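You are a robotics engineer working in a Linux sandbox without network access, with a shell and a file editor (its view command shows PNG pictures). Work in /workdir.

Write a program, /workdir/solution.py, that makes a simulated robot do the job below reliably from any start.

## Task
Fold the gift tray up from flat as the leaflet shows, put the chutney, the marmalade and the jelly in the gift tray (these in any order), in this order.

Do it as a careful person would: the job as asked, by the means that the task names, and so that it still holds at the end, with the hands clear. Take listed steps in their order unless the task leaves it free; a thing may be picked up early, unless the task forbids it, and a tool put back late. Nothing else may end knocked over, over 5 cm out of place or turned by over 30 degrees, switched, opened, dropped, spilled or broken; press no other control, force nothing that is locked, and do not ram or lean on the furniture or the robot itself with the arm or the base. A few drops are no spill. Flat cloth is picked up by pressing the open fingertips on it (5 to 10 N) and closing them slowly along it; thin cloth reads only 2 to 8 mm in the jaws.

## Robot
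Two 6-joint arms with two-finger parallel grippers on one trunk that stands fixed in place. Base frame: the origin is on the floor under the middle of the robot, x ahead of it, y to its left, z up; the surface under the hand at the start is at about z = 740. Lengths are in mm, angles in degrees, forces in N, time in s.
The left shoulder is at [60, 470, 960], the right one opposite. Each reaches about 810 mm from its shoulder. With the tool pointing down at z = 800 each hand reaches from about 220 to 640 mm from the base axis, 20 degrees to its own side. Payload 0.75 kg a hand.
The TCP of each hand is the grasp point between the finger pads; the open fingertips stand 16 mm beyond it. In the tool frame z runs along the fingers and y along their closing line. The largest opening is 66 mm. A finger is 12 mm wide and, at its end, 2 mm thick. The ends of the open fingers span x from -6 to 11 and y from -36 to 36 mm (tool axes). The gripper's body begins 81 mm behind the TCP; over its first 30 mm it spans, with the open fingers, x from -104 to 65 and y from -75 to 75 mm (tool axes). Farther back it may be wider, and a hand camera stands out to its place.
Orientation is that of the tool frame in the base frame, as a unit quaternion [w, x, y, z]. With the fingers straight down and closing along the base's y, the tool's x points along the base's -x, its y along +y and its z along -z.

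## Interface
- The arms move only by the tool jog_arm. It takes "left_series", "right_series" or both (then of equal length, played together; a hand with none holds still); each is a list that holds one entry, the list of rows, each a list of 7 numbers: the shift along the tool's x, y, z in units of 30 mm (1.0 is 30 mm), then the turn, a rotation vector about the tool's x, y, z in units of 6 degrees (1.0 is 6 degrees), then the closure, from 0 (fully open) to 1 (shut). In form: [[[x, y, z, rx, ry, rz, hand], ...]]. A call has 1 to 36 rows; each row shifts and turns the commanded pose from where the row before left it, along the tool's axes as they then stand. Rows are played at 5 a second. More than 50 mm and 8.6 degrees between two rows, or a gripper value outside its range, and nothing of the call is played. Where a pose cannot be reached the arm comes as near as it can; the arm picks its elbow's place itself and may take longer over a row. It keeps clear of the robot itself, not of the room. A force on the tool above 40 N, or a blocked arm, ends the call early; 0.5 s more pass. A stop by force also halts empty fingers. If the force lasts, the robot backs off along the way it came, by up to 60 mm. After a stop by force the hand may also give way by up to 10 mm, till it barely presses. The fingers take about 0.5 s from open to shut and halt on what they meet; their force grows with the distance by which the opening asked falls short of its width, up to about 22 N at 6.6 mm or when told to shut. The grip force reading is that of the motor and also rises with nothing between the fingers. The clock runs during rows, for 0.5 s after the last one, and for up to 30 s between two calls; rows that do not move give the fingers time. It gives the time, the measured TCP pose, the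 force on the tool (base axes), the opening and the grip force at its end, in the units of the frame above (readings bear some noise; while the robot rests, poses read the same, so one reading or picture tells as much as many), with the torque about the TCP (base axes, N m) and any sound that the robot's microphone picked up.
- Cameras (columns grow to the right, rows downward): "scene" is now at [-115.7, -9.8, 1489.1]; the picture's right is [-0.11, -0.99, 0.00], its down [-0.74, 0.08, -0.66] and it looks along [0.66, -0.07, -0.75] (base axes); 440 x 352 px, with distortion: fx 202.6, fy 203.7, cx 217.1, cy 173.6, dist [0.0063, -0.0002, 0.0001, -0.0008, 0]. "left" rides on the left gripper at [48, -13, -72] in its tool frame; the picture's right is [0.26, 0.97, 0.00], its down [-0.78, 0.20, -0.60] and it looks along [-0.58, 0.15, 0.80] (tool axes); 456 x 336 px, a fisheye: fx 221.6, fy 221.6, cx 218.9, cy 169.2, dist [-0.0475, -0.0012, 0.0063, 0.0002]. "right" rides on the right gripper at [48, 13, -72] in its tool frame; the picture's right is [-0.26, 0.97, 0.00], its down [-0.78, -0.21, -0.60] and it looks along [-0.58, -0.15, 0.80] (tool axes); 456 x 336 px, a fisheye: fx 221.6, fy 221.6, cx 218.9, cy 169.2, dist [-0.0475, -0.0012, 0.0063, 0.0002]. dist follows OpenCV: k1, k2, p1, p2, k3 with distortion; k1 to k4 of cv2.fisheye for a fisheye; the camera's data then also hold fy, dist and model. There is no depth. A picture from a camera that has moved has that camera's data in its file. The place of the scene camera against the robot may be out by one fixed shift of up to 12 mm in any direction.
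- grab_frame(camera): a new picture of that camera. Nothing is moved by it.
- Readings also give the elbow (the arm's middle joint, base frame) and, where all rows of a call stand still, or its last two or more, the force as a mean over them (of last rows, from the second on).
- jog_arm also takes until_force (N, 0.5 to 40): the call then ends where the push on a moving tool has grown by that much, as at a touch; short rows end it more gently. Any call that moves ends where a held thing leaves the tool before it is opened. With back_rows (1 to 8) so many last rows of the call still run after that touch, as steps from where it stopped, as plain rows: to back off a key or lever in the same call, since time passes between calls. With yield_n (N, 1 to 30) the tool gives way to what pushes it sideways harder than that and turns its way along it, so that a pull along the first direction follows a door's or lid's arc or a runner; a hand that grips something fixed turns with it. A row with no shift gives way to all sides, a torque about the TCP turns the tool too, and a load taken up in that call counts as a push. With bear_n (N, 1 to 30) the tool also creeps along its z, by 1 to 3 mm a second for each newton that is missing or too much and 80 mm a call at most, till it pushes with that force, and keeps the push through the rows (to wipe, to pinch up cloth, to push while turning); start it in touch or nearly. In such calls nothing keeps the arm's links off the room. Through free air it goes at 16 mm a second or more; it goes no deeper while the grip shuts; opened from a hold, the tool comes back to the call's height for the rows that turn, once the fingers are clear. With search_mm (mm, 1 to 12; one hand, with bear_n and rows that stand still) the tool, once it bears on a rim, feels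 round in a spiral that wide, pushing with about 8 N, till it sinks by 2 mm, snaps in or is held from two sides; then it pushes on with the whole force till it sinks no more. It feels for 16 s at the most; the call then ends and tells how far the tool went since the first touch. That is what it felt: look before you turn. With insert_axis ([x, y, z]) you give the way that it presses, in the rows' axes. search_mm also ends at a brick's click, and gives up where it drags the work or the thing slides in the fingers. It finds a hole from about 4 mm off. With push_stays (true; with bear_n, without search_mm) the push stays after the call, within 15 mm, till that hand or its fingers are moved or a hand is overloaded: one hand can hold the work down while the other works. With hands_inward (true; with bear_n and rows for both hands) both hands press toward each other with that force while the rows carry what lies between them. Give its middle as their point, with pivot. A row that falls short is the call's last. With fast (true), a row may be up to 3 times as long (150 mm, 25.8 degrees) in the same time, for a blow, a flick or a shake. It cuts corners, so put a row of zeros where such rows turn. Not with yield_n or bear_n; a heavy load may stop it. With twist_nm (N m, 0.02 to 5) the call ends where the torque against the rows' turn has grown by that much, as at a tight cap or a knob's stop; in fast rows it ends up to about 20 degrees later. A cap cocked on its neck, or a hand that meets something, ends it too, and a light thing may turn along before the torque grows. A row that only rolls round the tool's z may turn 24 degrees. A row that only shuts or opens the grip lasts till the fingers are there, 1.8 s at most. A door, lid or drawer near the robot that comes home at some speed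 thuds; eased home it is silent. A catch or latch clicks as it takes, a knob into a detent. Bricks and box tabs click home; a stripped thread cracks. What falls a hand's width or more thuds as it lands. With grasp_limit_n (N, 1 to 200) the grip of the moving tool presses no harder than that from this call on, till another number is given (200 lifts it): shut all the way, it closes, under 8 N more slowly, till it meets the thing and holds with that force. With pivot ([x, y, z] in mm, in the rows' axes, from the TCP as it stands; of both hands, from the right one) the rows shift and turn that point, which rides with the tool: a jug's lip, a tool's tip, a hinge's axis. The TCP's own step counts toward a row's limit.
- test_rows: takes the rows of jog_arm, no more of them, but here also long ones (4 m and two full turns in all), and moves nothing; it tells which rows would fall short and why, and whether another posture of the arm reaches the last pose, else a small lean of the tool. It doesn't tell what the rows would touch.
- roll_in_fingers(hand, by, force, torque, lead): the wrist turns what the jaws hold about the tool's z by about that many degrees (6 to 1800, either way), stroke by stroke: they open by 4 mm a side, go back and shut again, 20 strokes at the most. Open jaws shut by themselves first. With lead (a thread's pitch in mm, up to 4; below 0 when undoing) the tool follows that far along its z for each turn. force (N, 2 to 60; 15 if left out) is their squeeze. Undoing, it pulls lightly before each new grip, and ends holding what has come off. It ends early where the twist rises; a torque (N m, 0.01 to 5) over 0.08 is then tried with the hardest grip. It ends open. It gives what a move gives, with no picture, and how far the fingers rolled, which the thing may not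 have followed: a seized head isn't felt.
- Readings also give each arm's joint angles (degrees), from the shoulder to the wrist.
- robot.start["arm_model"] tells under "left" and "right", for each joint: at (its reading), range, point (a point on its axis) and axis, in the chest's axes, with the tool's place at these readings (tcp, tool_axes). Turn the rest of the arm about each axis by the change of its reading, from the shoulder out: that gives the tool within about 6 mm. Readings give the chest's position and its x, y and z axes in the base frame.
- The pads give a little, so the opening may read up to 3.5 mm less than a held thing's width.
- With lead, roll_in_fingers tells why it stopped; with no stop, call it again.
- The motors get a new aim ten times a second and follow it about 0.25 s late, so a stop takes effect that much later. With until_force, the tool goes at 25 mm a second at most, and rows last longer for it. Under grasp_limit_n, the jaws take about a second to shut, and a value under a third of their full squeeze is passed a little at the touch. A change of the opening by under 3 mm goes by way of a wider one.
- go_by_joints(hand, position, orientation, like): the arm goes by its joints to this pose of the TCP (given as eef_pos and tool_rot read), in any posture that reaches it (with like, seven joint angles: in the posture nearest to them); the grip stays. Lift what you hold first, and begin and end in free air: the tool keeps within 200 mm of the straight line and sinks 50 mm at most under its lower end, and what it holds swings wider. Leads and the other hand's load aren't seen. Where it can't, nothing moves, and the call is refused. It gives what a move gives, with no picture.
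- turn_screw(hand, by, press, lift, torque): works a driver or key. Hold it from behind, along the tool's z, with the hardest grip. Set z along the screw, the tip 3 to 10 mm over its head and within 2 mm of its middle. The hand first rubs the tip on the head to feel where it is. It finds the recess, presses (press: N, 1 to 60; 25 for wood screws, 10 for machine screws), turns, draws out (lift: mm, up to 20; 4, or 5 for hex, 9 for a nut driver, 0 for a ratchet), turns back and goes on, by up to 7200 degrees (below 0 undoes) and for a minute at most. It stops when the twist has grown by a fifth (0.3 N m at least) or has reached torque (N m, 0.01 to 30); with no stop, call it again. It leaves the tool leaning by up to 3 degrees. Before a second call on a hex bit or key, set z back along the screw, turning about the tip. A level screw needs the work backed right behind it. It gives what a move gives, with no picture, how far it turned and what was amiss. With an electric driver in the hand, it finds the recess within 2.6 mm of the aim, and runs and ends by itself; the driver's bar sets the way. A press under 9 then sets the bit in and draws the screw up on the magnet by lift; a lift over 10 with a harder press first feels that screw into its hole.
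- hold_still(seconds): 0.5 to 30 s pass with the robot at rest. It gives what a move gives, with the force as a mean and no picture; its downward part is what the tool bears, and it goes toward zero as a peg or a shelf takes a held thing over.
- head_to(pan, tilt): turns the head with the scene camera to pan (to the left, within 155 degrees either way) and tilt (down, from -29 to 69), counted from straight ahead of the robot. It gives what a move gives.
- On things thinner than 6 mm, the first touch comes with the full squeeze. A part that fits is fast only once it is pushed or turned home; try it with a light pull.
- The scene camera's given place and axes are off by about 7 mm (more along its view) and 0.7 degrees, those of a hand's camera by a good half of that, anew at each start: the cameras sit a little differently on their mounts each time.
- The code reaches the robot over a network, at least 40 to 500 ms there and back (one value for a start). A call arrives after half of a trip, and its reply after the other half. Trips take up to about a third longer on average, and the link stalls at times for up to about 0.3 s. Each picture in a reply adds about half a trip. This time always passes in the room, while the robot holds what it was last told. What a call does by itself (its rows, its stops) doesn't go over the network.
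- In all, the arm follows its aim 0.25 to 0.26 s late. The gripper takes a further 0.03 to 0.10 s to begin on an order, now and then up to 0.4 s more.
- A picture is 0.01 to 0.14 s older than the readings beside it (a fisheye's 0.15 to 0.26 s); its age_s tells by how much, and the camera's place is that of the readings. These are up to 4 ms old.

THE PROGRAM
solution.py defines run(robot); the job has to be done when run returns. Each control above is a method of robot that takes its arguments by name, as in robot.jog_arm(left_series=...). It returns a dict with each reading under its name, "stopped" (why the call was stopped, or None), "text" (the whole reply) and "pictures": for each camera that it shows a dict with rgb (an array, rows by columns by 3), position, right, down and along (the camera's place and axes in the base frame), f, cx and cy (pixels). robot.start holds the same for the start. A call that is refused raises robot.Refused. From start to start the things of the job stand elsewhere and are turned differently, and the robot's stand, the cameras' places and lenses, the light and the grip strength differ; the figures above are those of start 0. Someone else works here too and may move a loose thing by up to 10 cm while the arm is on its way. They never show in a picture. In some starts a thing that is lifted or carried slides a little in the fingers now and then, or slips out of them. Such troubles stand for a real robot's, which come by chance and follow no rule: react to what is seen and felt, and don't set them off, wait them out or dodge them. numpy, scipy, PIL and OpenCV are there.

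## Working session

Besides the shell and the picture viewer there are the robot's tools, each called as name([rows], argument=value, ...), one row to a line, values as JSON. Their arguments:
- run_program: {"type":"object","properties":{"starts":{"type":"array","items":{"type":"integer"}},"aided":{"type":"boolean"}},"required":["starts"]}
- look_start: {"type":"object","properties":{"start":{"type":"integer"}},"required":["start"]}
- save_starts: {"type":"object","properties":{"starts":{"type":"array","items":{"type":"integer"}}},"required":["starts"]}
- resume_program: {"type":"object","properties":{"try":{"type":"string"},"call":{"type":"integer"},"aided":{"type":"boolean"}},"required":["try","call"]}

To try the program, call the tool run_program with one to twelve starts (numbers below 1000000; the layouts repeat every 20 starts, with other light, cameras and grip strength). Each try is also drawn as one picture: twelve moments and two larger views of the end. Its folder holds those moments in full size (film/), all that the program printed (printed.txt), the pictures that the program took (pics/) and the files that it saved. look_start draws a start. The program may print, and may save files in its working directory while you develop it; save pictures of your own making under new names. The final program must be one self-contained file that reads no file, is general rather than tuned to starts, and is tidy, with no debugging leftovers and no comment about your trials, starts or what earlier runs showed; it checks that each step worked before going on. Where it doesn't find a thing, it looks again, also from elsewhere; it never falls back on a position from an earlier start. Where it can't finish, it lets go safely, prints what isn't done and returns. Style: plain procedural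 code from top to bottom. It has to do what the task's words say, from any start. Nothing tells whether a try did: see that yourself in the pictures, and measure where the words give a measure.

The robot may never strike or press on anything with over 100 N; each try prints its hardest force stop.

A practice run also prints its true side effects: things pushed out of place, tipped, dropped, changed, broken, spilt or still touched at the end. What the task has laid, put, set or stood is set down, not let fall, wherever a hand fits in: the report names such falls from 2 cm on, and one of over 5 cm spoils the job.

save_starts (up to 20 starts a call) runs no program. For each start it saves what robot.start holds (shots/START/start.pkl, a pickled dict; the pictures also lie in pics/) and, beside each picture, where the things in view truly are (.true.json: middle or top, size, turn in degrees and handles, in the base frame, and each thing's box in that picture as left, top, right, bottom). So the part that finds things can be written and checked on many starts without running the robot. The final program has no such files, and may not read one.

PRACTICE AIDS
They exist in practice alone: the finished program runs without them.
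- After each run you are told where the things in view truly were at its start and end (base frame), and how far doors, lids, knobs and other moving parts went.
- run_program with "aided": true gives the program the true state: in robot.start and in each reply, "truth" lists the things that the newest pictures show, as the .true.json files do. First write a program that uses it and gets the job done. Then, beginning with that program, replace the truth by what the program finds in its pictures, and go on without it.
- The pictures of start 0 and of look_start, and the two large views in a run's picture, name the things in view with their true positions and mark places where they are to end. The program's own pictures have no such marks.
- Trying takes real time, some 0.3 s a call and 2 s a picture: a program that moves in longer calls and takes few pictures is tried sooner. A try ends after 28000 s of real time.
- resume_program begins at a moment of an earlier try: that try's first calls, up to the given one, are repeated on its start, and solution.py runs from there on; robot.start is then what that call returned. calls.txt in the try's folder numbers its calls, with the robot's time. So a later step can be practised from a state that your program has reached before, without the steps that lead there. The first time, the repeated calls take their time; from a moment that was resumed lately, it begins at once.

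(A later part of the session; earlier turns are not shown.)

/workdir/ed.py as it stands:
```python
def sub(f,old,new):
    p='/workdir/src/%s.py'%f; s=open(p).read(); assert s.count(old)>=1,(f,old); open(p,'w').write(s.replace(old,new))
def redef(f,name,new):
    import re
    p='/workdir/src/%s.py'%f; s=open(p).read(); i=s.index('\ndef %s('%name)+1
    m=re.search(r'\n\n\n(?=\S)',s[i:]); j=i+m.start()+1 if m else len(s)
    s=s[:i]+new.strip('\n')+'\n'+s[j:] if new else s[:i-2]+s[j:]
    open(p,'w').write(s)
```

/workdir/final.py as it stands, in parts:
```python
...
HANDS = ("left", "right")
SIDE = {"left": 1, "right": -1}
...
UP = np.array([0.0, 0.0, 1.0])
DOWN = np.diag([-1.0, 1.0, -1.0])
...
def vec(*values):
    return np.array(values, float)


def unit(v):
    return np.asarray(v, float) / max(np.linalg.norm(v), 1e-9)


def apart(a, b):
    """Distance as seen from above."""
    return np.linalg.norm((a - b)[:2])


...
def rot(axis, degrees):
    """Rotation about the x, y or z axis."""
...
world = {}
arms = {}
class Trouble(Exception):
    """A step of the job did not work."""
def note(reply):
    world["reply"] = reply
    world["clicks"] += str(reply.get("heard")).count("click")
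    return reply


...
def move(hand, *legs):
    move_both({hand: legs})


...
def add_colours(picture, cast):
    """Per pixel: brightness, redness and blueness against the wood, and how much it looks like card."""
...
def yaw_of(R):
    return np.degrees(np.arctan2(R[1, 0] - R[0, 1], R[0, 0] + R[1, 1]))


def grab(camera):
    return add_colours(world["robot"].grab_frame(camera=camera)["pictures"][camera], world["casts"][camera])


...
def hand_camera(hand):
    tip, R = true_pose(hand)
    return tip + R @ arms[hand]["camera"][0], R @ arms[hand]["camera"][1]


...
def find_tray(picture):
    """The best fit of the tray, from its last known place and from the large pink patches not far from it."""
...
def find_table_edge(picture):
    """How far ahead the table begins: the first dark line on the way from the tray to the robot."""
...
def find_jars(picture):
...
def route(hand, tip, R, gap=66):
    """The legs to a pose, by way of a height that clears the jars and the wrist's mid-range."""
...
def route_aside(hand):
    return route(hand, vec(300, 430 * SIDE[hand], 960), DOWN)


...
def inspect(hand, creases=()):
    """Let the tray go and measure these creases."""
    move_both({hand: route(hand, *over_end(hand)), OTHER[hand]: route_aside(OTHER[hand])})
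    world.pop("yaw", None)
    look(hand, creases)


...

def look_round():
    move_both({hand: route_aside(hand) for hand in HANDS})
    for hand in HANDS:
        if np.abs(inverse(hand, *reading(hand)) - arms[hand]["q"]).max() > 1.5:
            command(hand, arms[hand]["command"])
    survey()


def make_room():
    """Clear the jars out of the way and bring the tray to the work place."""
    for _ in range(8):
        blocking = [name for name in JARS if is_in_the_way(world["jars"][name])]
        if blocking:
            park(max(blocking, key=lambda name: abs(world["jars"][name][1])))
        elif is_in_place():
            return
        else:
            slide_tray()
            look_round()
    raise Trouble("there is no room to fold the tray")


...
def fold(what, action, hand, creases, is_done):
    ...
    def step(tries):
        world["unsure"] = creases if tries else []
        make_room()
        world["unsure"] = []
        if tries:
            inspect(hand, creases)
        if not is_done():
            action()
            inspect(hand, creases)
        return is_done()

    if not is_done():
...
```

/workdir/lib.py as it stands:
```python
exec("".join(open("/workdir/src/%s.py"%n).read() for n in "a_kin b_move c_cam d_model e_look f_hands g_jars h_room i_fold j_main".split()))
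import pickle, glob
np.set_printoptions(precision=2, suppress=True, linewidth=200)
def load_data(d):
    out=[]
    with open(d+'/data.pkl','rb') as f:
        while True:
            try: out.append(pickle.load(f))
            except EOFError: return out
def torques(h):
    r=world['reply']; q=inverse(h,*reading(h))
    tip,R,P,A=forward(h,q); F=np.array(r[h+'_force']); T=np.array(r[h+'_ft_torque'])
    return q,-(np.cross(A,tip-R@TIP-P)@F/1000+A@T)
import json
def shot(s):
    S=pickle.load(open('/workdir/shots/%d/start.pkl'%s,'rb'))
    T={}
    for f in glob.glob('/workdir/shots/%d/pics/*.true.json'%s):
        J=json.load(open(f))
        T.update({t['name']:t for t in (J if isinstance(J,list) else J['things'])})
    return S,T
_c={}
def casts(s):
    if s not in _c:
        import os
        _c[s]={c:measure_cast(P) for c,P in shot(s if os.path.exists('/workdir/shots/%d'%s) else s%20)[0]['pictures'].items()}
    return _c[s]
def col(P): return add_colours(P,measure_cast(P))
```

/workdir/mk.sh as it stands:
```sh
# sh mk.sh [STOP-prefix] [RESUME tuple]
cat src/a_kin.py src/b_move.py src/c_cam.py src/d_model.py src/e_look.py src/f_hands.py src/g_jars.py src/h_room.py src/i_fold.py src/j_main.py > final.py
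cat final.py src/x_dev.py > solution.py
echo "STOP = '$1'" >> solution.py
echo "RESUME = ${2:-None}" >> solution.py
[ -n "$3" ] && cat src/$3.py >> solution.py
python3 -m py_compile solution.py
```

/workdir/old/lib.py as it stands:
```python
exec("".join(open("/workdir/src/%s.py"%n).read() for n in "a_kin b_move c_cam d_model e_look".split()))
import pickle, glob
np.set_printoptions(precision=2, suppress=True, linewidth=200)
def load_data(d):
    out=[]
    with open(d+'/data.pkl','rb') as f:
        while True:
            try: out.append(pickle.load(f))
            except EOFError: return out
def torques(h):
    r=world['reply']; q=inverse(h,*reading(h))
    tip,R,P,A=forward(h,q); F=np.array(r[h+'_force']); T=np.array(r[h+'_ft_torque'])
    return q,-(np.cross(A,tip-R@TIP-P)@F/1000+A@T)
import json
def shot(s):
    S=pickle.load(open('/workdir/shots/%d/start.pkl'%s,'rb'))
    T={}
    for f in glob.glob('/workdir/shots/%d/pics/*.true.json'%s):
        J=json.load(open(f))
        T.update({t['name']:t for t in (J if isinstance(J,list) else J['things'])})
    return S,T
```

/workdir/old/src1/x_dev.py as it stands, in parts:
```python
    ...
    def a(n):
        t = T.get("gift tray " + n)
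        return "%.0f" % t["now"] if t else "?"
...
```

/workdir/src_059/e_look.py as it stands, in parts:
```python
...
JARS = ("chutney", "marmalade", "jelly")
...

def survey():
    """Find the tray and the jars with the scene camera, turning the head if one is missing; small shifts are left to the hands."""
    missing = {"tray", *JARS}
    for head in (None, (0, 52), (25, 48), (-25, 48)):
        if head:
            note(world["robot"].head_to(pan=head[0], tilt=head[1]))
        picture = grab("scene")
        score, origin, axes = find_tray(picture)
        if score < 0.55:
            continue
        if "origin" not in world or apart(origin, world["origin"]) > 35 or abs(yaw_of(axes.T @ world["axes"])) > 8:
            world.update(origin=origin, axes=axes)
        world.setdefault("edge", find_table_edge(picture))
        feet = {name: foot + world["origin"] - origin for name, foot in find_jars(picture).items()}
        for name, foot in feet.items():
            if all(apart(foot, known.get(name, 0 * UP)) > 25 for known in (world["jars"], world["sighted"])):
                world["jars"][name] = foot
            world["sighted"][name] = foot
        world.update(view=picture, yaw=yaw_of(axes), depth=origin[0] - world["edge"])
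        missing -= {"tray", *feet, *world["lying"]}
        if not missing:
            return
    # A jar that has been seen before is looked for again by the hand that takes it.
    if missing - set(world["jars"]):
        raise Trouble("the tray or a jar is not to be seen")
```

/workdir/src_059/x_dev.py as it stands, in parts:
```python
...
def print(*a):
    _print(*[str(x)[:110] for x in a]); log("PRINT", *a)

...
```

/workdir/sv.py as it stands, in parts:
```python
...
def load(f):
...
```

run_program(starts=[225,236,187], aided=true)

```text
start 225: the program ran to its end; ended at 30 s after 13 calls; force stops 0; side effects: none; picture: runs/066_start225/film.png
truly, at the start (base frame, mm): gift tray middle [503.0, 22.0, 741.0], turned -79.0 degrees; chutney middle [574.0, 400.0, 771.0], turned 115.0 degrees; gift tray inside top [507.0, 23.0, 743.0], turned -79.0 degrees; marmalade middle [320.0, 33.0, 771.0], turned 25.0 degrees; jelly middle [353.0, -216.0, 771.0], turned -105.0 degrees; gift tray left front ear middle [396.0, 146.0, 741.0], turned to -0.0 degrees (shut 90.0, open 0.0); gift tray left inner wall middle [464.0, 213.0, 741.0], turned to -0.0 degrees (shut 90.0, open 0.0); gift tray left wall top middle [469.0, 188.0, 741.0], turned to -0.0 degrees (shut 90.0, open 0.0); gift tray left outer wall middle [475.0, 162.0, 741.0], turned to 0.0 degrees (shut 90.0, open 0.0); gift tray right front ear middle [452.0, -134.0, 741.0], turned to 0.0 degrees (shut 90.0, open 0.0); gift tray front wall middle [423.0, 6.0, 741.0], turned to -0.0 degrees (shut 90.0, open 0.0); gift tray left back ear middle [553.0, 178.0, 741.0], turned to 0.0 degrees (shut 90.0, open 0.0); gift tray right outer wall middle [531.0, -119.0, 741.0],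 turned to 0.0 degrees (shut 90.0, open 0.0); gift tray right wall top middle [536.0, -144.0, 741.0], turned to -0.0 degrees (shut 90.0, open 0.0); gift tray right inner wall middle [541.0, -169.0, 741.0], turned to -0.0 degrees (shut 90.0, open 0.0); gift tray back wall middle [583.0, 38.0, 741.0], turned to -0.0 degrees (shut 90.0, open 0.0)
truly, at the end (base frame, mm): gift tray middle [503.0, 22.0, 741.0], turned -79.0 degrees; chutney middle [574.0, 400.0, 771.0], turned 115.0 degrees; gift tray inside top [507.0, 23.0, 743.0], turned -79.0 degrees; marmalade middle [320.0, 33.0, 771.0], turned 25.0 degrees; jelly middle [353.0, -216.0, 771.0], turned -105.0 degrees; gift tray left inner wall middle [464.0, 213.0, 741.0], turned to -0.0 degrees (shut 90.0, open 0.0); gift tray left wall top middle [469.0, 188.0, 741.0], turned to -0.0 degrees (shut 90.0, open 0.0); gift tray left front ear middle [396.0, 146.0, 741.0], turned to -0.0 degrees (shut 90.0, open 0.0); gift tray left outer wall middle [475.0, 162.0, 741.0], turned to 0.0 degrees (shut 90.0, open 0.0); gift tray right front ear middle [452.0, -134.0, 741.0], turned to 0.0 degrees (shut 90.0, open 0.0); gift tray right inner wall middle [541.0, -169.0, 741.0], turned to -0.0 degrees (shut 90.0, open 0.0); gift tray left back ear middle [553.0, 178.0, 741.0], turned to 0.0 degrees (shut 90.0, open 0.0); gift tray right wall top middle [536.0, -144.0, 741.0], turned to -0.0 degrees (shut 90.0, open 0.0); gift tray right outer wall middle [531.0, -119.0, 741.0], turned to 0.0 degrees (shut 90.0, open 0.0)
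truly, parts that move: gift tray left front ear turns from 90 (shut) to 0 (open) degrees: -0 at the start, -0 to -0 on the way, -0 at the end; gift tray left inner wall turns from 90 (shut) to 0 (open) degrees: -0 at the start, -0 to -0 on the way, -0 at the end; gift tray left wall top turns from 90 (shut) to 0 (open) degrees: -0 at the start, -0 to -0 on the way, -0 at the end; gift tray left outer wall turns from 90 (shut) to 0 (open) degrees: 0 at the start, 0 to 0 on the way, 0 at the end; gift tray right front ear turns from 90 (shut) to 0 (open) degrees: 0 at the start, 0 to 0 on the way, 0 at the end; gift tray front wall turns from 90 (shut) to 0 (open) degrees: -0 at the start, -0 to -0 on the way, -0 at the end; gift tray left back ear turns from 90 (shut) to 0 (open) degrees: 0 at the start, 0 to 0 on the way, 0 at the end; gift tray right outer wall turns from 90 (shut) to 0 (open) degrees: 0 at the start, 0 to 0 on the way, 0 at the end
The tray is folded and holds the three jars.

start 236: the program ran to its end; ended at 32 s after 13 calls; force stops 0; side effects: none; picture: runs/066_start236/film.png
truly, at the start (base frame, mm): gift tray middle [479.0, -101.0, 741.0], turned -90.0 degrees; chutney middle [476.0, 433.0, 771.0], turned 82.0 degrees; gift tray inside top [483.0, -101.0, 743.0], turned -90.0 degrees; marmalade middle [663.0, -235.0, 771.0], turned 56.0 degrees; jelly middle [519.0, -345.0, 771.0], turned 169.0 degrees; gift tray right front ear middle [397.0, -243.0, 741.0], turned to 0.0 degrees (shut 90.0, open 0.0); gift tray right wall top middle [478.0, -270.0, 741.0], turned to -0.0 degrees (shut 90.0, open 0.0); gift tray right outer wall middle [478.0, -244.0, 741.0], turned to 0.0 degrees (shut 90.0, open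 0.0); gift tray right inner wall middle [477.0, -295.0, 741.0], turned to -0.0 degrees (shut 90.0, open 0.0); gift tray left front ear middle [399.0, 43.0, 741.0], turned to -0.0 degrees (shut 90.0, open 0.0); gift tray right back ear middle [558.0, -244.0, 741.0], turned to -0.0 degrees (shut 90.0, open 0.0); gift tray left wall top middle [479.0, 69.0, 741.0], turned to -0.0 degrees (shut 90.0, open 0.0); gift tray left outer wall middle [479.0, 43.0, 741.0], turned to 0.0 degrees (shut 90.0, open 0.0); gift tray left inner wall middle [480.0, 94.0, 741.0], turned to -0.0 degrees (shut 90.0, open 0.0); gift tray front wall middle [397.0, -100.0, 741.0], turned to -0.0 degrees (shut 90.0, open 0.0); gift tray back wall middle [560.0, -101.0, 741.0], turned to -0.0 degrees (shut 90.0, open 0.0)
truly, at the end (base frame, mm): gift tray middle [479.0, -101.0, 741.0], turned -90.0 degrees; chutney middle [476.0, 433.0, 771.0], turned 82.0 degrees; gift tray inside top [483.0, -101.0, 743.0], turned -90.0 degrees; marmalade middle [663.0, -235.0, 771.0], turned 56.0 degrees; jelly middle [519.0, -345.0, 771.0], turned 169.0 degrees; gift tray right front ear middle [397.0, -243.0, 741.0], turned to 0.0 degrees (shut 90.0, open 0.0); gift tray right inner wall middle [477.0, -295.0, 741.0], turned to -0.0 degrees (shut 90.0, open 0.0); gift tray right wall top middle [478.0, -270.0, 741.0], turned to -0.0 degrees (shut 90.0, open 0.0); gift tray right outer wall middle [478.0, -244.0, 741.0], turned to 0.0 degrees (shut 90.0, open 0.0); gift tray right back ear middle [558.0, -244.0, 741.0], turned to -0.0 degrees (shut 90.0, open 0.0); gift tray front wall middle [397.0, -100.0, 741.0], turned to -0.0 degrees (shut 90.0, open 0.0); gift tray left inner wall middle [480.0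, 94.0, 741.0], turned to -0.0 degrees (shut 90.0, open 0.0)
truly, parts that move: gift tray right front ear turns from 90 (shut) to 0 (open) degrees: 0 at the start, 0 to 0 on the way, 0 at the end; gift tray right wall top turns from 90 (shut) to 0 (open) degrees: -0 at the start, -0 to -0 on the way, -0 at the end; gift tray right outer wall turns from 90 (shut) to 0 (open) degrees: 0 at the start, 0 to 0 on the way, 0 at the end; gift tray right inner wall turns from 90 (shut) to 0 (open) degrees: -0 at the start, -0 to -0 on the way, -0 at the end; gift tray left front ear turns from 90 (shut) to 0 (open) degrees: -0 at the start, -0 to -0 on the way, -0 at the end; gift tray right back ear turns from 90 (shut) to 0 (open) degrees: -0 at the start, -0 to -0 on the way, -0 at the end; gift tray left wall top turns from 90 (shut) to 0 (open) degrees: -0 at the start, -0 to -0 on the way, -0 at the end; gift tray left outer wall turns from 90 (shut) to 0 (open) degrees: 0 at the start, 0 to 0 on the way, 0 at the end
The tray is folded and holds the three jars.

start 187: the program ran to its end; ended at 28 s after 13 calls; force stops 0; side effects: none; picture: runs/066_start187/film.png
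truly, at the start (base frame, mm): gift tray middle [373.0, -82.0, 741.0], turned -86.0 degrees; chutney middle [445.0, 259.0, 771.0], turned -23.0 degrees; gift tray inside top [377.0, -81.0, 743.0], turned -86.0 degrees; marmalade middle [546.0, -201.0, 771.0], turned 76.0 degrees; jelly middle [421.0, -435.0, 771.0], turned 110.0 degrees; gift tray left front ear middle [284.0, 56.0, 741.0], turned to -0.0 degrees (shut 90.0, open 0.0); gift tray right front ear middle [301.0, -229.0, 741.0], turned to 0.0 degrees (shut 90.0, open 0.0); gift tray left outer wall middle [364.0, 62.0, 741.0], turned to 0.0 degrees (shut 90.0, open 0.0); gift tray left wall top middle [362.0, 87.0, 741.0], turned to -0.0 degrees (shut 90.0, open 0.0); gift tray right inner wall middle [385.0, -276.0, 741.0], turned to -0.0 degrees (shut 90.0, open 0.0); gift tray left inner wall middle [361.0, 113.0, 741.0], turned to -0.0 degrees (shut 90.0, open 0.0); gift tray right wall top middle [383.0, -251.0, 741.0], turned to -0.0 degrees (shut 90.0, open 0.0); gift tray right outer wall middle [381.0, -225.0, 741.0], turned to 0.0 degrees (shut 90.0, open 0.0); gift tray front wall middle [291.0, -87.0, 741.0], turned to -0.0 degrees (shut 90.0, open 0.0); gift tray left back ear middle [444.0, 66.0, 741.0], turned to 0.0 degrees (shut 90.0, open 0.0); gift tray right back ear middle [462.0, -219.0, 741.0], turned to -0.0 degrees (shut 90.0, open 0.0)
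truly, at the end (base frame, mm): gift tray middle [373.0, -82.0, 741.0], turned -86.0 degrees; chutney middle [445.0, 259.0, 771.0], turned -23.0 degrees; gift tray inside top [377.0, -81.0, 743.0], turned -86.0 degrees; marmalade middle [546.0, -201.0, 771.0], turned 76.0 degrees; jelly middle [421.0, -435.0, 771.0], turned 110.0 degrees; gift tray right inner wall middle [385.0, -276.0, 741.0], turned to -0.0 degrees (shut 90.0, open 0.0); gift tray right wall top middle [383.0, -251.0, 741.0], turned to -0.0 degrees (shut 90.0, open 0.0); gift tray right front ear middle [301.0, -229.0, 741.0], turned to 0.0 degrees (shut 90.0, open 0.0); gift tray right outer wall middle [381.0, -225.0, 741.0], turned to 0.0 degrees (shut 90.0, open 0.0); gift tray right back ear middle [462.0, -219.0, 741.0], turned to -0.0 degrees (shut 90.0, open 0.0); gift tray left inner wall middle [361.0, 113.0, 741.0], turned to -0.0 degrees (shut 90.0, open 0.0); gift tray front wall middle [291.0, -87.0, 741.0], turned to -0.0 degrees (shut 90.0, open 0.0); gift tray left wall top middle [362.0, 87.0, 741.0], turned to -0.0 degrees (shut 90.0, open 0.0); gift tray left outer wall middle [364.0, 62.0, 741.0], turned to 0.0 degrees (shut 90.0, open 0.0); gift tray left front ear middle [284.0, 56.0, 741.0], turned to -0.0 degrees (shut 90.0, open 0.0); gift tray back wall middle [454.0, -77.0, 741.0], turned to -0.0 degrees (shut 90.0, open 0.0)
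truly, parts that move: gift tray left front ear turns from 90 (shut) to 0 (open) degrees: -0 at the start, -0 to -0 on the way, -0 at the end; gift tray right front ear turns from 90 (shut) to 0 (open) degrees: 0 at the start, 0 to 0 on the way, 0 at the end; gift tray left outer wall turns from 90 (shut) to 0 (open) degrees: 0 at the start, 0 to 0 on the way, 0 at the end; gift tray left wall top turns from 90 (shut) to 0 (open) degrees: -0 at the start, -0 to -0 on the way, -0 at the end; gift tray right inner wall turns from 90 (shut) to 0 (open) degrees: -0 at the start, -0 to -0 on the way, -0 at the end; gift tray left inner wall turns from 90 (shut) to 0 (open) degrees: -0 at the start, -0 to -0 on the way, -0 at the end; gift tray right wall top turns from 90 (shut) to 0 (open) degrees: -0 at the start, -0 to -0 on the way, -0 at the end; gift tray right outer wall turns from 90 (shut) to 0 (open) degrees: 0 at the start, 0 to 0 on the way, 0 at the end
The tray is folded and holds the three jars.
```

```bash
cd /workdir && sh mk.sh "" && cat > t53.py <<'E'
from sv import *
rows=[]
for s in (225,236,187):
    ims=[]
    for n in (1,2,3,4):
        S=load('runs/066_start%d/snap_%03d.pkl'%(s,n)); h=S['cam']; P=grab(h)
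        place,axes=hand_camera(h); P.update(position=place,**dict(zip(("right","down","along"),axes.T)))
        ims.append(cv2.resize(P['rgb'][::-1,::-1,::-1],(342,252)))
        sc,o,ax=find_tray(P); g=S['T']['gift tray']
        world.update(origin=o,axes=ax); world['edge']=find_table_edge(P); e=o[:2]-g['centre'][:2]
        F=find_jars(P)
        print(s,n,h[0],round(sc,2),e.round(),round(yaw_of(ax)-(g['yaw']%180-90)),'edge',round(world['edge']),'depth',round(o[0]-world['edge']),{k[:3]:(v[:2]-S['T'][k]['centre'][:2]).round() for k,v in F.items()})
    rows.append(np.hstack(ims))
cv2.imwrite('v/a.png',np.vstack(rows))
E
python3 t53.py | sed 's/array//g'
```

```text
225 1 l 0.99 [-27.  22.] -3 edge 272 depth 204 {'jel': ([-27.,  40.]), 'chu': ([-8.,  3.]), 'mar': ([-16.,  23.])}
225 2 l 0.99 [-17.  17.] -3 edge 198 depth 288 {'jel': ([-19.,  28.]), 'chu': ([-5.,  5.])}
225 3 r 0.99 [  6. -41.] 6 edge 271 depth 238 {'jel': ([ 27., -34.]), 'chu': ([-41., -87.]), 'mar': ([  7., -45.])}
225 4 r 0.99 [ 22. -36.] 5 edge 307 depth 218 {'jel': ([ 33., -40.]), 'chu': ([-20., -55.]), 'mar': ([ 14., -33.])}
236 1 l 0.97 [-44. -11.] 0 edge 295 depth 140 {'jel': ([-44.,  -5.]), 'chu': ([-49., -32.]), 'mar': ([-99.,  36.])}
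236 2 l 0.97 [-47.  -9.] -1 edge 298 depth 134 {'jel': ([-52.,   5.]), 'chu': ([-45., -45.]), 'mar': ([-71.,   4.])}
236 3 r 0.98 [-20. -26.] -1 edge 319 depth 140 {'jel': ([-25., -17.]), 'chu': ([-18., -66.]), 'mar': ([-37., -23.])}
236 4 r 0.98 [-18. -21.] -1 edge 321 depth 140 {'jel': ([-25., -13.]), 'chu': ([-16., -48.]), 'mar': ([-36., -16.])}
187 1 l 0.98 [-35.  -4.] -2 edge 268 depth 70 {'jel': ([-46.,   6.]), 'chu': ([-26., -11.]), 'mar': ([-48.,   5.])}
187 2 l 0.98 [-32.  -0.] -3 edge 197 depth 144 {'chu': ([-20., -17.]), 'mar': ([-49.,   3.])}
187 3 r 0.99 [ 17. -10.] -1 edge 198 depth 192 {'jel': ([ 16., -16.]), 'chu': ([ 17., -15.]), 'mar': ([-11., -11.])}
187 4 r 0.98 [ 13. -10.] -1 edge 196 depth 190 {'jel': ([  7., -14.]), 'chu': ([ 14., -10.]), 'mar': ([ 14., -14.])}
```

View /workdir/v/a.png

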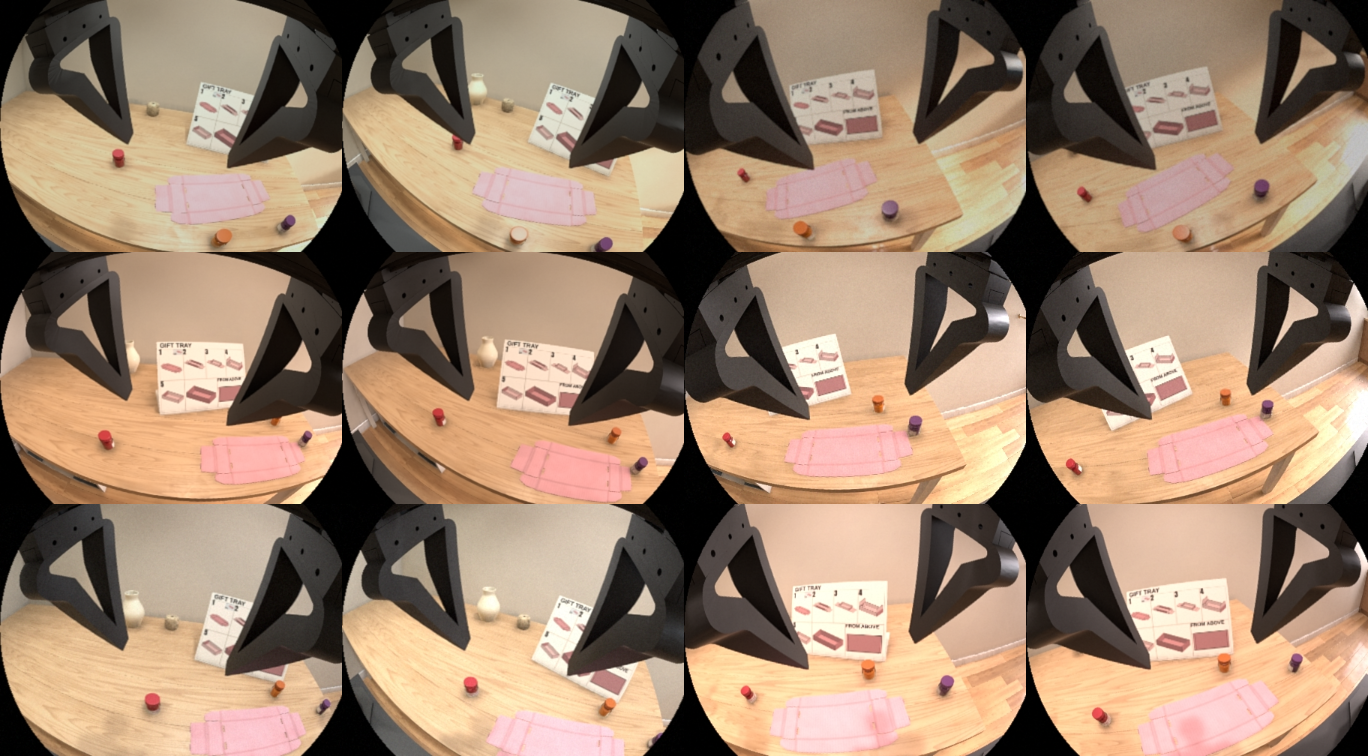

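```bash
cd /workdir && python3 - <<'E'
from ed import *
s=open('src/e_look.py').read()
i=s.index('\n\ndef survey():')
open('src/e_look.py','w').write(s[:i])
sub('h_room','''def look_round():''','''def overview(source):
    """A picture of the whole table: from the head as it stands, from the head at this pan and tilt, or from this hand held high."""
    if source not in HANDS:
        if source:
            note(world["robot"].head_to(pan=source[0], tilt=source[1]))
        return grab("scene")
    move(source, *route(source, vec(220, 110 * SIDE[source], 1160), rot("z", -15 * SIDE[source]) @ rot("y", -16) @ DOWN))
    picture, (place, axes) = grab(source), hand_camera(source)
    move(source, *route_aside(source))
    return {**picture, "position": place, "right": axes[:, 0], "down": axes[:, 1], "along": axes[:, 2]}


def survey():
    """Find the tray and the jars, looking from elsewhere if one is missing; small shifts are left to the hands' close looks."""
    missing = {"tray", *JARS}
    for source in (None, (0, 52), (25, 48), (-25, 48), "left", "left", "right", "right"):
        # A jar that has been seen before is looked for again by the hand that takes it.
        if not missing or source in HANDS and missing <= set(world["jars"]):
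            return
        picture = overview(source)
        score, origin, axes = find_tray(picture)
        if score < 0.55:
            continue
        if "origin" not in world or apart(origin, world["origin"]) > 35 or abs(yaw_of(axes.T @ world["axes"])) > 8:
            world.update(origin=origin, axes=axes)
        if source in HANDS and not np.any(arms[source]["errors"]):
            # A far view is only of use once a close look has told the hand's true lean.
            inspect(source)
            continue
        world.setdefault("edge", find_table_edge(picture))
        feet = {name: foot + world["origin"] - origin for name, foot in find_jars(picture).items()}
        for name, foot in feet.items():
            if all(apart(foot, known.get(name, 0 * UP)) > 25 for known in (world["jars"], world["sighted"])):
                world["jars"][name] = foot
        world["sighted"].update(feet)
        world.update(view=picture, yaw=yaw_of(axes), depth=origin[0] - world["edge"])
        missing -= {"tray", *feet, *world["lying"]}
    if missing - set(world["jars"]):
        raise Trouble("the tray or a jar is not to be seen")


def look_round():''')
E
cat > src/y6.py <<'E'
_grab = grab
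def grab(camera):
    if camera != "scene": return _grab(camera)
    P = dict(world["robot"].start["pictures"]["scene"]); P["rgb"] = np.uint8(np.clip(P["rgb"] * 3.0, 0, 255))
    return add_colours(P, world["casts"][camera])
E
sh mk.sh "" None y6; tail -5 src/e_look.py
```

```text
        foot, score = find_lid(picture, camera, name, np.arange(world["edge"] - 15, 760, 3.0), np.arange(-620, 620, 3.0))
        if score > 0.35:
            feet[name] = foot + 7 * unit((foot - camera[0]) * [1, 1, 0])
            hide_jars(picture, camera, [feet[name]])
    return feet
```

run_program(starts=[225,216,187], aided=true)

```text
start 225: the program ran to its end; ended at 1223 s after 471 calls; force stops 0; side effects: none; picture: runs/067_start225/film.png
truly, at the start (base frame, mm): gift tray middle [503.0, 22.0, 741.0], turned -79.0 degrees; chutney middle [574.0, 400.0, 771.0], turned 115.0 degrees; gift tray inside top [507.0, 23.0, 743.0], turned -79.0 degrees; marmalade middle [320.0, 33.0, 771.0], turned 25.0 degrees; jelly middle [353.0, -216.0, 771.0], turned -105.0 degrees; gift tray left front ear middle [396.0, 146.0, 741.0], turned to -0.0 degrees (shut 90.0, open 0.0); gift tray left inner wall middle [464.0, 213.0, 741.0], turned to -0.0 degrees (shut 90.0, open 0.0); gift tray left wall top middle [469.0, 188.0, 741.0], turned to -0.0 degrees (shut 90.0, open 0.0); gift tray left outer wall middle [475.0, 162.0, 741.0], turned to 0.0 degrees (shut 90.0, open 0.0); gift tray right front ear middle [452.0, -134.0, 741.0], turned to 0.0 degrees (shut 90.0, open 0.0); gift tray front wall middle [423.0, 6.0, 741.0], turned to -0.0 degrees (shut 90.0, open 0.0); gift tray left back ear middle [553.0, 178.0, 741.0], turned to 0.0 degrees (shut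 90.0, open 0.0); gift tray right outer wall middle [531.0, -119.0, 741.0], turned to 0.0 degrees (shut 90.0, open 0.0); gift tray right wall top middle [536.0, -144.0, 741.0], turned to -0.0 degrees (shut 90.0, open 0.0); gift tray right inner wall middle [541.0, -169.0, 741.0], turned to -0.0 degrees (shut 90.0, open 0.0); gift tray back wall middle [583.0, 38.0, 741.0], turned to -0.0 degrees (shut 90.0, open 0.0)
truly, at the end (base frame, mm): gift tray middle [393.0, 8.0, 741.0], turned -84.0 degrees; chutney middle [377.0, 77.0, 774.0], turned 89.0 degrees; gift tray inside top [397.0, 8.0, 743.0], turned -84.0 degrees; marmalade middle [397.0, 11.0, 774.0], turned 33.0 degrees; jelly middle [405.0, -64.0, 774.0], turned -104.0 degrees; gift tray left wall top middle [379.0, 125.0, 786.0], turned to 91.1 degrees (shut 90.0, open 0.0); gift tray left inner wall middle [380.0, 121.0, 764.0], turned to 88.0 degrees (shut 90.0, open 0.0); gift tray right wall top middle [406.0, -109.0, 786.0], turned to 89.7 degrees (shut 90.0, open 0.0); gift tray right outer wall middle [406.0, -112.0, 764.0], turned to 89.3 degrees (shut 90.0, open 0.0); gift tray right inner wall middle [405.0, -105.0, 764.0], turned to 89.4 degrees (shut 90.0, open 0.0)
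truly, parts that move: gift tray left front ear turns from 90 (shut) to 0 (open) degrees: -0 at the start, -78.3 to 172 on the way, 89.5 at the end; gift tray left inner wall turns from 90 (shut) to 0 (open) degrees: -0 at the start, -0 to 107.1 on the way, 88 at the end; gift tray left wall top turns from 90 (shut) to 0 (open) degrees: -0 at the start, -0 to 98.3 on the way, 91.1 at the end; gift tray left outer wall turns from 90 (shut) to 0 (open) degrees: 0 at the start, 0 to 90.5 on the way, 89.3 at the end; gift tray right front ear turns from 90 (shut) to 0 (open) degrees: 0 at the start, -78.3 to 170.4 on the way, 89.5 at the end; gift tray front wall turns from 90 (shut) to 0 (open) degrees: -0 at the start, -0 to 160.8 on the way, 89 at the end; gift tray left back ear turns from 90 (shut) to 0 (open) degrees: 0 at the start, -71.2 to 169 on the way, 89.5 at the end; gift tray right outer wall turns from 90 (shut) to 0 (open) degrees: 0 at the start, 0 to 90.5 on the way, 89.3 at the end
loosen the far wall: not done yet
The tray is folded and holds the three jars.

start 216: the program ran to its end; ended at 700 s after 279 calls; force stops 1, the hardest at 40 N; side effects: none; picture: runs/067_start216/film.png
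truly, at the start (base frame, mm): gift tray middle [479.0, -101.0, 741.0], turned -90.0 degrees; chutney middle [476.0, 433.0, 771.0], turned 82.0 degrees; gift tray inside top [483.0, -101.0, 743.0], turned -90.0 degrees; marmalade middle [663.0, -235.0, 771.0], turned 56.0 degrees; jelly middle [519.0, -345.0, 771.0], turned 169.0 degrees; gift tray right inner wall middle [477.0, -295.0, 741.0], turned to -0.0 degrees (shut 90.0, open 0.0); gift tray right wall top middle [478.0, -270.0, 741.0], turned to -0.0 degrees (shut 90.0, open 0.0); gift tray right outer wall middle [478.0, -244.0, 741.0], turned to 0.0 degrees (shut 90.0, open 0.0); gift tray left front ear middle [399.0, 43.0, 741.0], turned to -0.0 degrees (shut 90.0, open 0.0); gift tray right front ear middle [397.0, -243.0, 741.0], turned to 0.0 degrees (shut 90.0, open 0.0); gift tray right back ear middle [558.0, -244.0, 741.0], turned to -0.0 degrees (shut 90.0, open 0.0); gift tray left inner wall middle [480.0, 94.0, 741.0], turned to -0.0 degrees (shut 90.0, open 0.0); gift tray left wall top middle [479.0, 69.0, 741.0], turned to -0.0 degrees (shut 90.0, open 0.0); gift tray left outer wall middle [479.0, 43.0, 741.0], turned to 0.0 degrees (shut 90.0, open 0.0); gift tray front wall middle [397.0, -100.0, 741.0], turned to -0.0 degrees (shut 90.0, open 0.0); gift tray left back ear middle [560.0, 42.0, 741.0], turned to 0.0 degrees (shut 90.0, open 0.0)
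truly, at the end (base frame, mm): gift tray middle [418.0, 11.0, 741.0], turned -76.0 degrees; chutney middle [476.0, 433.0, 771.0], turned 82.0 degrees; gift tray inside top [421.0, 12.0, 743.0], turned -76.0 degrees; marmalade middle [645.0, -282.0, 771.0], turned 51.0 degrees; jelly middle [601.0, -353.0, 771.0], turned 167.0 degrees; gift tray front wall middle [339.0, -9.0, 747.0], turned to 15.0 degrees (shut 90.0, open 0.0); gift tray left front ear middle [306.0, 130.0, 747.0], turned to 0.3 degrees (shut 90.0, open 0.0); gift tray left outer wall middle [383.0, 150.0, 742.0], turned to 0.3 degrees (shut 90.0, open 0.0); gift tray left wall top middle [376.0, 175.0, 742.0], turned to -0.1 degrees (shut 90.0, open 0.0); gift tray back wall middle [487.0, 28.0, 761.0], turned to 57.8 degrees (shut 90.0, open 0.0); gift tray left back ear middle [451.0, 166.0, 760.0], turned to 0.5 degrees (shut 90.0, open 0.0); gift tray left inner wall middle [370.0, 200.0, 742.0], turned to 0.0 degrees (shut 90.0, open 0.0); gift tray right front ear middle [375.0, -147.0, 747.0], turned to 0.1 degrees (shut 90.0, open 0.0); gift tray right outer wall middle [452.0, -129.0, 742.0], turned to 0.7 degrees (shut 90.0, open 0.0); gift tray right back ear middle [520.0, -111.0, 760.0], turned to 0.2 degrees (shut 90.0, open 0.0); gift tray right wall top middle [459.0, -154.0, 742.0], turned to -0.1 degrees (shut 90.0, open 0.0)
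truly, parts that move: gift tray right inner wall turns from 90 (shut) to 0 (open) degrees: -0 at the start, -0 to -0 on the way, -0 at the end; gift tray right wall top turns from 90 (shut) to 0 (open) degrees: -0 at the start, -0.1 to -0 on the way, -0.1 at the end; gift tray right outer wall turns from 90 (shut) to 0 (open) degrees: 0 at the start, 0 to 3.6 on the way, 0.7 at the end; gift tray left front ear turns from 90 (shut) to 0 (open) degrees: -0 at the start, -0 to 0.4 on the way, 0.3 at the end; gift tray right front ear turns from 90 (shut) to 0 (open) degrees: 0 at the start, 0 to 0.1 on the way, 0.1 at the end; gift tray right back ear turns from 90 (shut) to 0 (open) degrees: -0 at the start, -0.3 to 0.2 on the way, 0.2 at the end; gift tray left inner wall turns from 90 (shut) to 0 (open) degrees: -0 at the start, -0 to 0.3 on the way, 0 at the end; gift tray left wall top turns from 90 (shut) to 0 (open) degrees: -0 at the start, -0.2 to -0 on the way, -0.1 at the end
loosen the far wall: the tray has been moved
loosen the near wall: the tray has been moved
raise the far wall: stopped in row 21 (right hand): the force on the tool passed its limit at 40 N (the readin
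raise the far wall: the tray has been moved
raise the far wall: the tray has been moved
raise the far wall: the tray has been moved
raise the far wall: the tray has been moved
raise the far wall: the tray has been moved
Stopped: could not raise the far wall. Not done: folding the tray, putting the chutney in, putting the marmala

start 187: the program ran to its end; ended at 2209 s after 964 calls; force stops 0; side effects: none; picture: runs/067_start187/film.png
truly, at the start (base frame, mm): gift tray middle [373.0, -82.0, 741.0], turned -86.0 degrees; chutney middle [445.0, 259.0, 771.0], turned -23.0 degrees; gift tray inside top [377.0, -81.0, 743.0], turned -86.0 degrees; marmalade middle [546.0, -201.0, 771.0], turned 76.0 degrees; jelly middle [421.0, -435.0, 771.0], turned 110.0 degrees; gift tray left front ear middle [284.0, 56.0, 741.0], turned to -0.0 degrees (shut 90.0, open 0.0); gift tray right front ear middle [301.0, -229.0, 741.0], turned to 0.0 degrees (shut 90.0, open 0.0); gift tray left outer wall middle [364.0, 62.0, 741.0], turned to 0.0 degrees (shut 90.0, open 0.0); gift tray left wall top middle [362.0, 87.0, 741.0], turned to -0.0 degrees (shut 90.0, open 0.0); gift tray right inner wall middle [385.0, -276.0, 741.0], turned to -0.0 degrees (shut 90.0, open 0.0); gift tray left inner wall middle [361.0, 113.0, 741.0], turned to -0.0 degrees (shut 90.0, open 0.0); gift tray right wall top middle [383.0, -251.0, 741.0], turned to -0.0 degrees (shut 90.0, open 0.0); gift tray right outer wall middle [381.0, -225.0, 741.0], turned to 0.0 degrees (shut 90.0, open 0.0); gift tray front wall middle [291.0, -87.0, 741.0], turned to -0.0 degrees (shut 90.0, open 0.0); gift tray left back ear middle [444.0, 66.0, 741.0], turned to 0.0 degrees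 (shut 90.0, open 0.0); gift tray right back ear middle [462.0, -219.0, 741.0], turned to -0.0 degrees (shut 90.0, open 0.0)
truly, at the end (base frame, mm): gift tray middle [391.0, 4.0, 741.0], turned -83.0 degrees; chutney middle [386.0, 71.0, 774.0], turned -45.0 degrees; gift tray inside top [395.0, 5.0, 743.0], turned -83.0 degrees; marmalade middle [394.0, 3.0, 774.0], turned 72.0 degrees; jelly middle [405.0, -61.0, 774.0], turned 148.0 degrees; gift tray left wall top middle [376.0, 121.0, 786.0], turned to 92.2 degrees (shut 90.0, open 0.0); gift tray left outer wall middle [376.0, 124.0, 764.0], turned to 89.3 degrees (shut 90.0, open 0.0); gift tray right wall top middle [405.0, -113.0, 786.0], turned to 90.3 degrees (shut 90.0, open 0.0); gift tray left inner wall middle [377.0, 117.0, 764.0], turned to 86.9 degrees (shut 90.0, open 0.0); gift tray left back ear middle [411.0, 125.0, 764.0], turned to 89.5 degrees (shut 90.0, open 0.0); gift tray right outer wall middle [406.0, -116.0, 764.0], turned to 89.3 degrees (shut 90.0, open 0.0); gift tray right inner wall middle [405.0, -109.0, 764.0], turned to 88.8 degrees (shut 90.0, open 0.0)
truly, parts that move: gift tray left front ear turns from 90 (shut) to 0 (open) degrees: -0 at the start, -78.9 to 172 on the way, 89.5 at the end; gift tray right front ear turns from 90 (shut) to 0 (open) degrees: 0 at the start, -78.9 to 161.4 on the way, 89.5 at the end; gift tray left outer wall turns from 90 (shut) to 0 (open) degrees: 0 at the start, -0.1 to 90.6 on the way, 89.3 at the end; gift tray left wall top turns from 90 (shut) to 0 (open) degrees: -0 at the start, -0.3 to 97.8 on the way, 92.2 at the end; gift tray right inner wall turns from 90 (shut) to 0 (open) degrees: -0 at the start, -0 to 108.5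 on the way, 88.8 at the end; gift tray left inner wall turns from 90 (shut) to 0 (open) degrees: -0 at the start, -0 to 109 on the way, 86.9 at the end; gift tray right wall top turns from 90 (shut) to 0 (open) degrees: -0 at the start, -0.1 to 98.9 on the way, 90.3 at the end; gift tray right outer wall turns from 90 (shut) to 0 (open) degrees: 0 at the start, 0 to 90.4 on the way, 89.3 at the end
loosen the far wall: not done yet
seat the right end: there is no room to fold the tray
The tray is folded and holds the three jars.
```

```bash
cd /workdir && for s in 225 216 187; do echo $s; grep "survey [0-9]" runs/067_start$s/log.txt | cut -c1-90 | awk 'NR<=3 || NR%4==0' | head -9; python3 -c "
import pickle,glob
from lib import *
f=sorted(glob.glob('runs/067_start$s/stage*'),key=lambda f:int(f.split('stage')[1][:-4]))[-1]
w,a,d=pickle.load(open(f,'rb')); print(w['edge'],[np.round(a[h]['spins'],1) for h in a])"; done; grep -v "^#" runs/067_start216/log.txt | tail -8 | cut -c1-120;  grep -v "^#" runs/067_start187/log.txt | grep -A9 "== seat the right" | cut -c1-120
```

```text
225
  survey 3 err[-8  3 -2] depth 299 [14 -2] [-10   7] [-19  13] 
  survey 15 err[-10   6  -3] depth 197 [14 -2] [-2  4] [-32  20] 
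  survey 20 err[-14   7  -4] depth 197 [14 -2] [-2  4] [-32  20] 
  survey 26 err[-15   5  -4] depth 203 [14 -2] [-2  4] [-32  20] 
  survey 45 err[-17   4  -5] depth 190 [14 -2] [-2  4] [-32  20] 
  survey 59 err[-16   4  -5] depth 190 [ 23 -21] [18  3] [-32  20] 
  survey 73 err[12 -6 -2] depth 182 [ 50 -33] [44 -7] [-32  20] 
200.8518943227415 [array([-1. , -2.1, -2.3, -3.1, -3.4, -3.2, -3.5]), array([-7., -7., -7., -7., -7., -7., -7.])]
216
  survey 6 err[ 5 -7 -2] depth 175 [  7 -17] [-36   2] [ 2 -7] 
  survey 18 err[-40   9  -5] depth 67 [  7 -17] [ 2 -2] [ 1 -2] 
  survey 22 err[-46   0  -7] depth 88 [  7 -17] [ 2 -2] [ 1 -2] 
  survey 24 err[-45   1  -7] depth 89 [  7 -17] [ 2 -2] [ 1 -2] 
  survey 42 err[-50   3 -10] depth 57 [ 20 -32] [ 2 -2] [-133   27] 
  survey 50 err[-50  -4 -10] depth 57 [ 20 -32] [-345  579] [-133   27] 
310.5980689605208 [array([-2.7, -7. ]), array([ 0.5, -4.2, -7. , -6.6])]
187
  survey 3 err[-5  1 -1] depth 139 [15 -9] [-51  26] [-28  21] 
  survey 15 err[-15   1  -4] depth 154 [ 20 -20] [-83  30] [-67  31] 
  survey 25 err[-24   3  -6] depth 153 [ 20 -20] [-84  12] [-101   37] 
  survey 36 err[-26   1  -7] depth 154 [ 20 -20] [-95  52] [-101   37] 
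  survey 60 err[-24   1  -6] depth 155 [ 20 -20] [ 0 -1] [-101   37] 
  survey 75 err[-24   1  -7] depth 149 [ 20 -20] [ 0 -1] [-101   37] 
  survey 90 err[-24  -1  -7] depth 150 [ 20 -20] [ 0 -1] [-101   37] 
  survey 105 err[-24   0  -7] depth 149 [ 20 -20] [ 0 -1] [-101   37] 
  survey 121 err[-25   1  -7] depth 146 [ 20 -20] [ 0 -1] [-101   37] 
208.05626494676375 [array([-3.6, -6.8, -7. , -7. , -7. , -7. , -7. ]), array([-4.2, -7. , -7. , -7. , -7. , -7. , -7. ])]
  survey 48 err[-50  -3 -10] depth 57 [ 20 -32] [ 2 -2] [-133   27] 
  look 49 l 169 0.96 err[-1  0 -4] dz-4.5 tw [ 3.9 -1.7] F=43(58)
PRINT raise the far wall: the tray has been moved
  survey 50 err[-50  -4 -10] depth 57 [ 20 -32] [-345  579] [-133   27] 
  look 51 l 172 0.96 err[-1 -1 -4] dz-4.7 tw [ 3.9 -1.8] F=43(58)
PRINT raise the far wall: the tray has been moved
PRINT Stopped: could not raise the far wall. Not done: folding the tray, putting the chutney in, putting the marmalade i
END t=700 N=15 F=58 nr=0 nl=0 fr=0 fl=0 Ro=1 Rr=-0 Ri=-0 Lo=0 Lr=-0 Li=0
== seat the right end call 575 t=1351
  survey 113 err[-34  -8 -10] depth 144 [ 20 -20] [ 0 -1] [-101   37] 
  look 114 l 200 0.98 err[ 2 -2 -7] dz-0.4 tw [ 2.7 -1.3] 
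  touch l 2.4
  look 115 r 72 0.97 err[ 8 -2 -7] dz3.2 tw [1.6 0.7] 
  touch r 0.7
  look 116 l 143 0.97 err[-24   0  -7] dz0.3 tw [ 2.4 -1.3] 
  survey 117 err[-24   0  -7] depth 145 [ 20 -20] [ 0 -1] [-101   37] 
  look 118 l 199 1.00 err[-2 -1 -7] dz-0.4 tw [ 2.7 -1.2] 
  touch l 2.4
```

```bash
cd /workdir && python3 - <<'E'
from ed import *
sub('h_room','''    picture, (place, axes) = grab(source), hand_camera(source)
    move(source, *route_aside(source))
    return {**picture, "position": place, "right": axes[:, 0], "down": axes[:, 1], "along": axes[:, 2]}
''','''    return grab(source)


def true_up(hand, picture, origin, axes):
    """Take a close look at the tray, and turn the camera of the hand's overview so that it shows the tray there."""
    inspect(hand, world["unsure"])
    move(hand, *route_aside(hand))
    close, far = [[unit(middle + y * R[:, 1] - picture["position"]) for y in (-100, 100)]
                  for middle, R in ((world["origin"], world["axes"]), (origin, axes))]
    turn = Rotation.align_vectors(close, far)[0]
    picture.update({key: turn.apply(picture[key]) for key in ("right", "down", "along")})
''')
sub('h_room','inspect(hand, world["unsure"])','inspect(hand)')
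sub('h_room','"left", "left", "right", "right")','*HANDS)')
sub('h_room','''        if source in HANDS and not np.any(arms[source]["errors"]):
            # A far view is only of use once a close look has told the hand's true lean.
            inspect(source)
            continue
''','''        world["yaw"] = yaw_of(axes)
        if source in HANDS:
            true_up(source, picture, origin, axes)
            origin = world["origin"]
''')
sub('h_room','view=picture, yaw=yaw_of(axes), depth','view=picture, depth')
sub('j_main','''        world["unsure"] = creases if tries else []
        make_room()
        world["unsure"] = []
        if tries:
            inspect(hand, creases)
        if not is_done():
            action()
            inspect(hand, creases)
        return is_done()
''','''        make_room()
        if tries:
            inspect(hand, creases)
        world["unsure"] = []
        try:
            if not is_done():
                action()
                inspect(hand, creases)
        except Trouble:
            world["unsure"] = creases
            raise
        return is_done()
''')
E
sh mk.sh "" None y6
```

```text
(no output)
```

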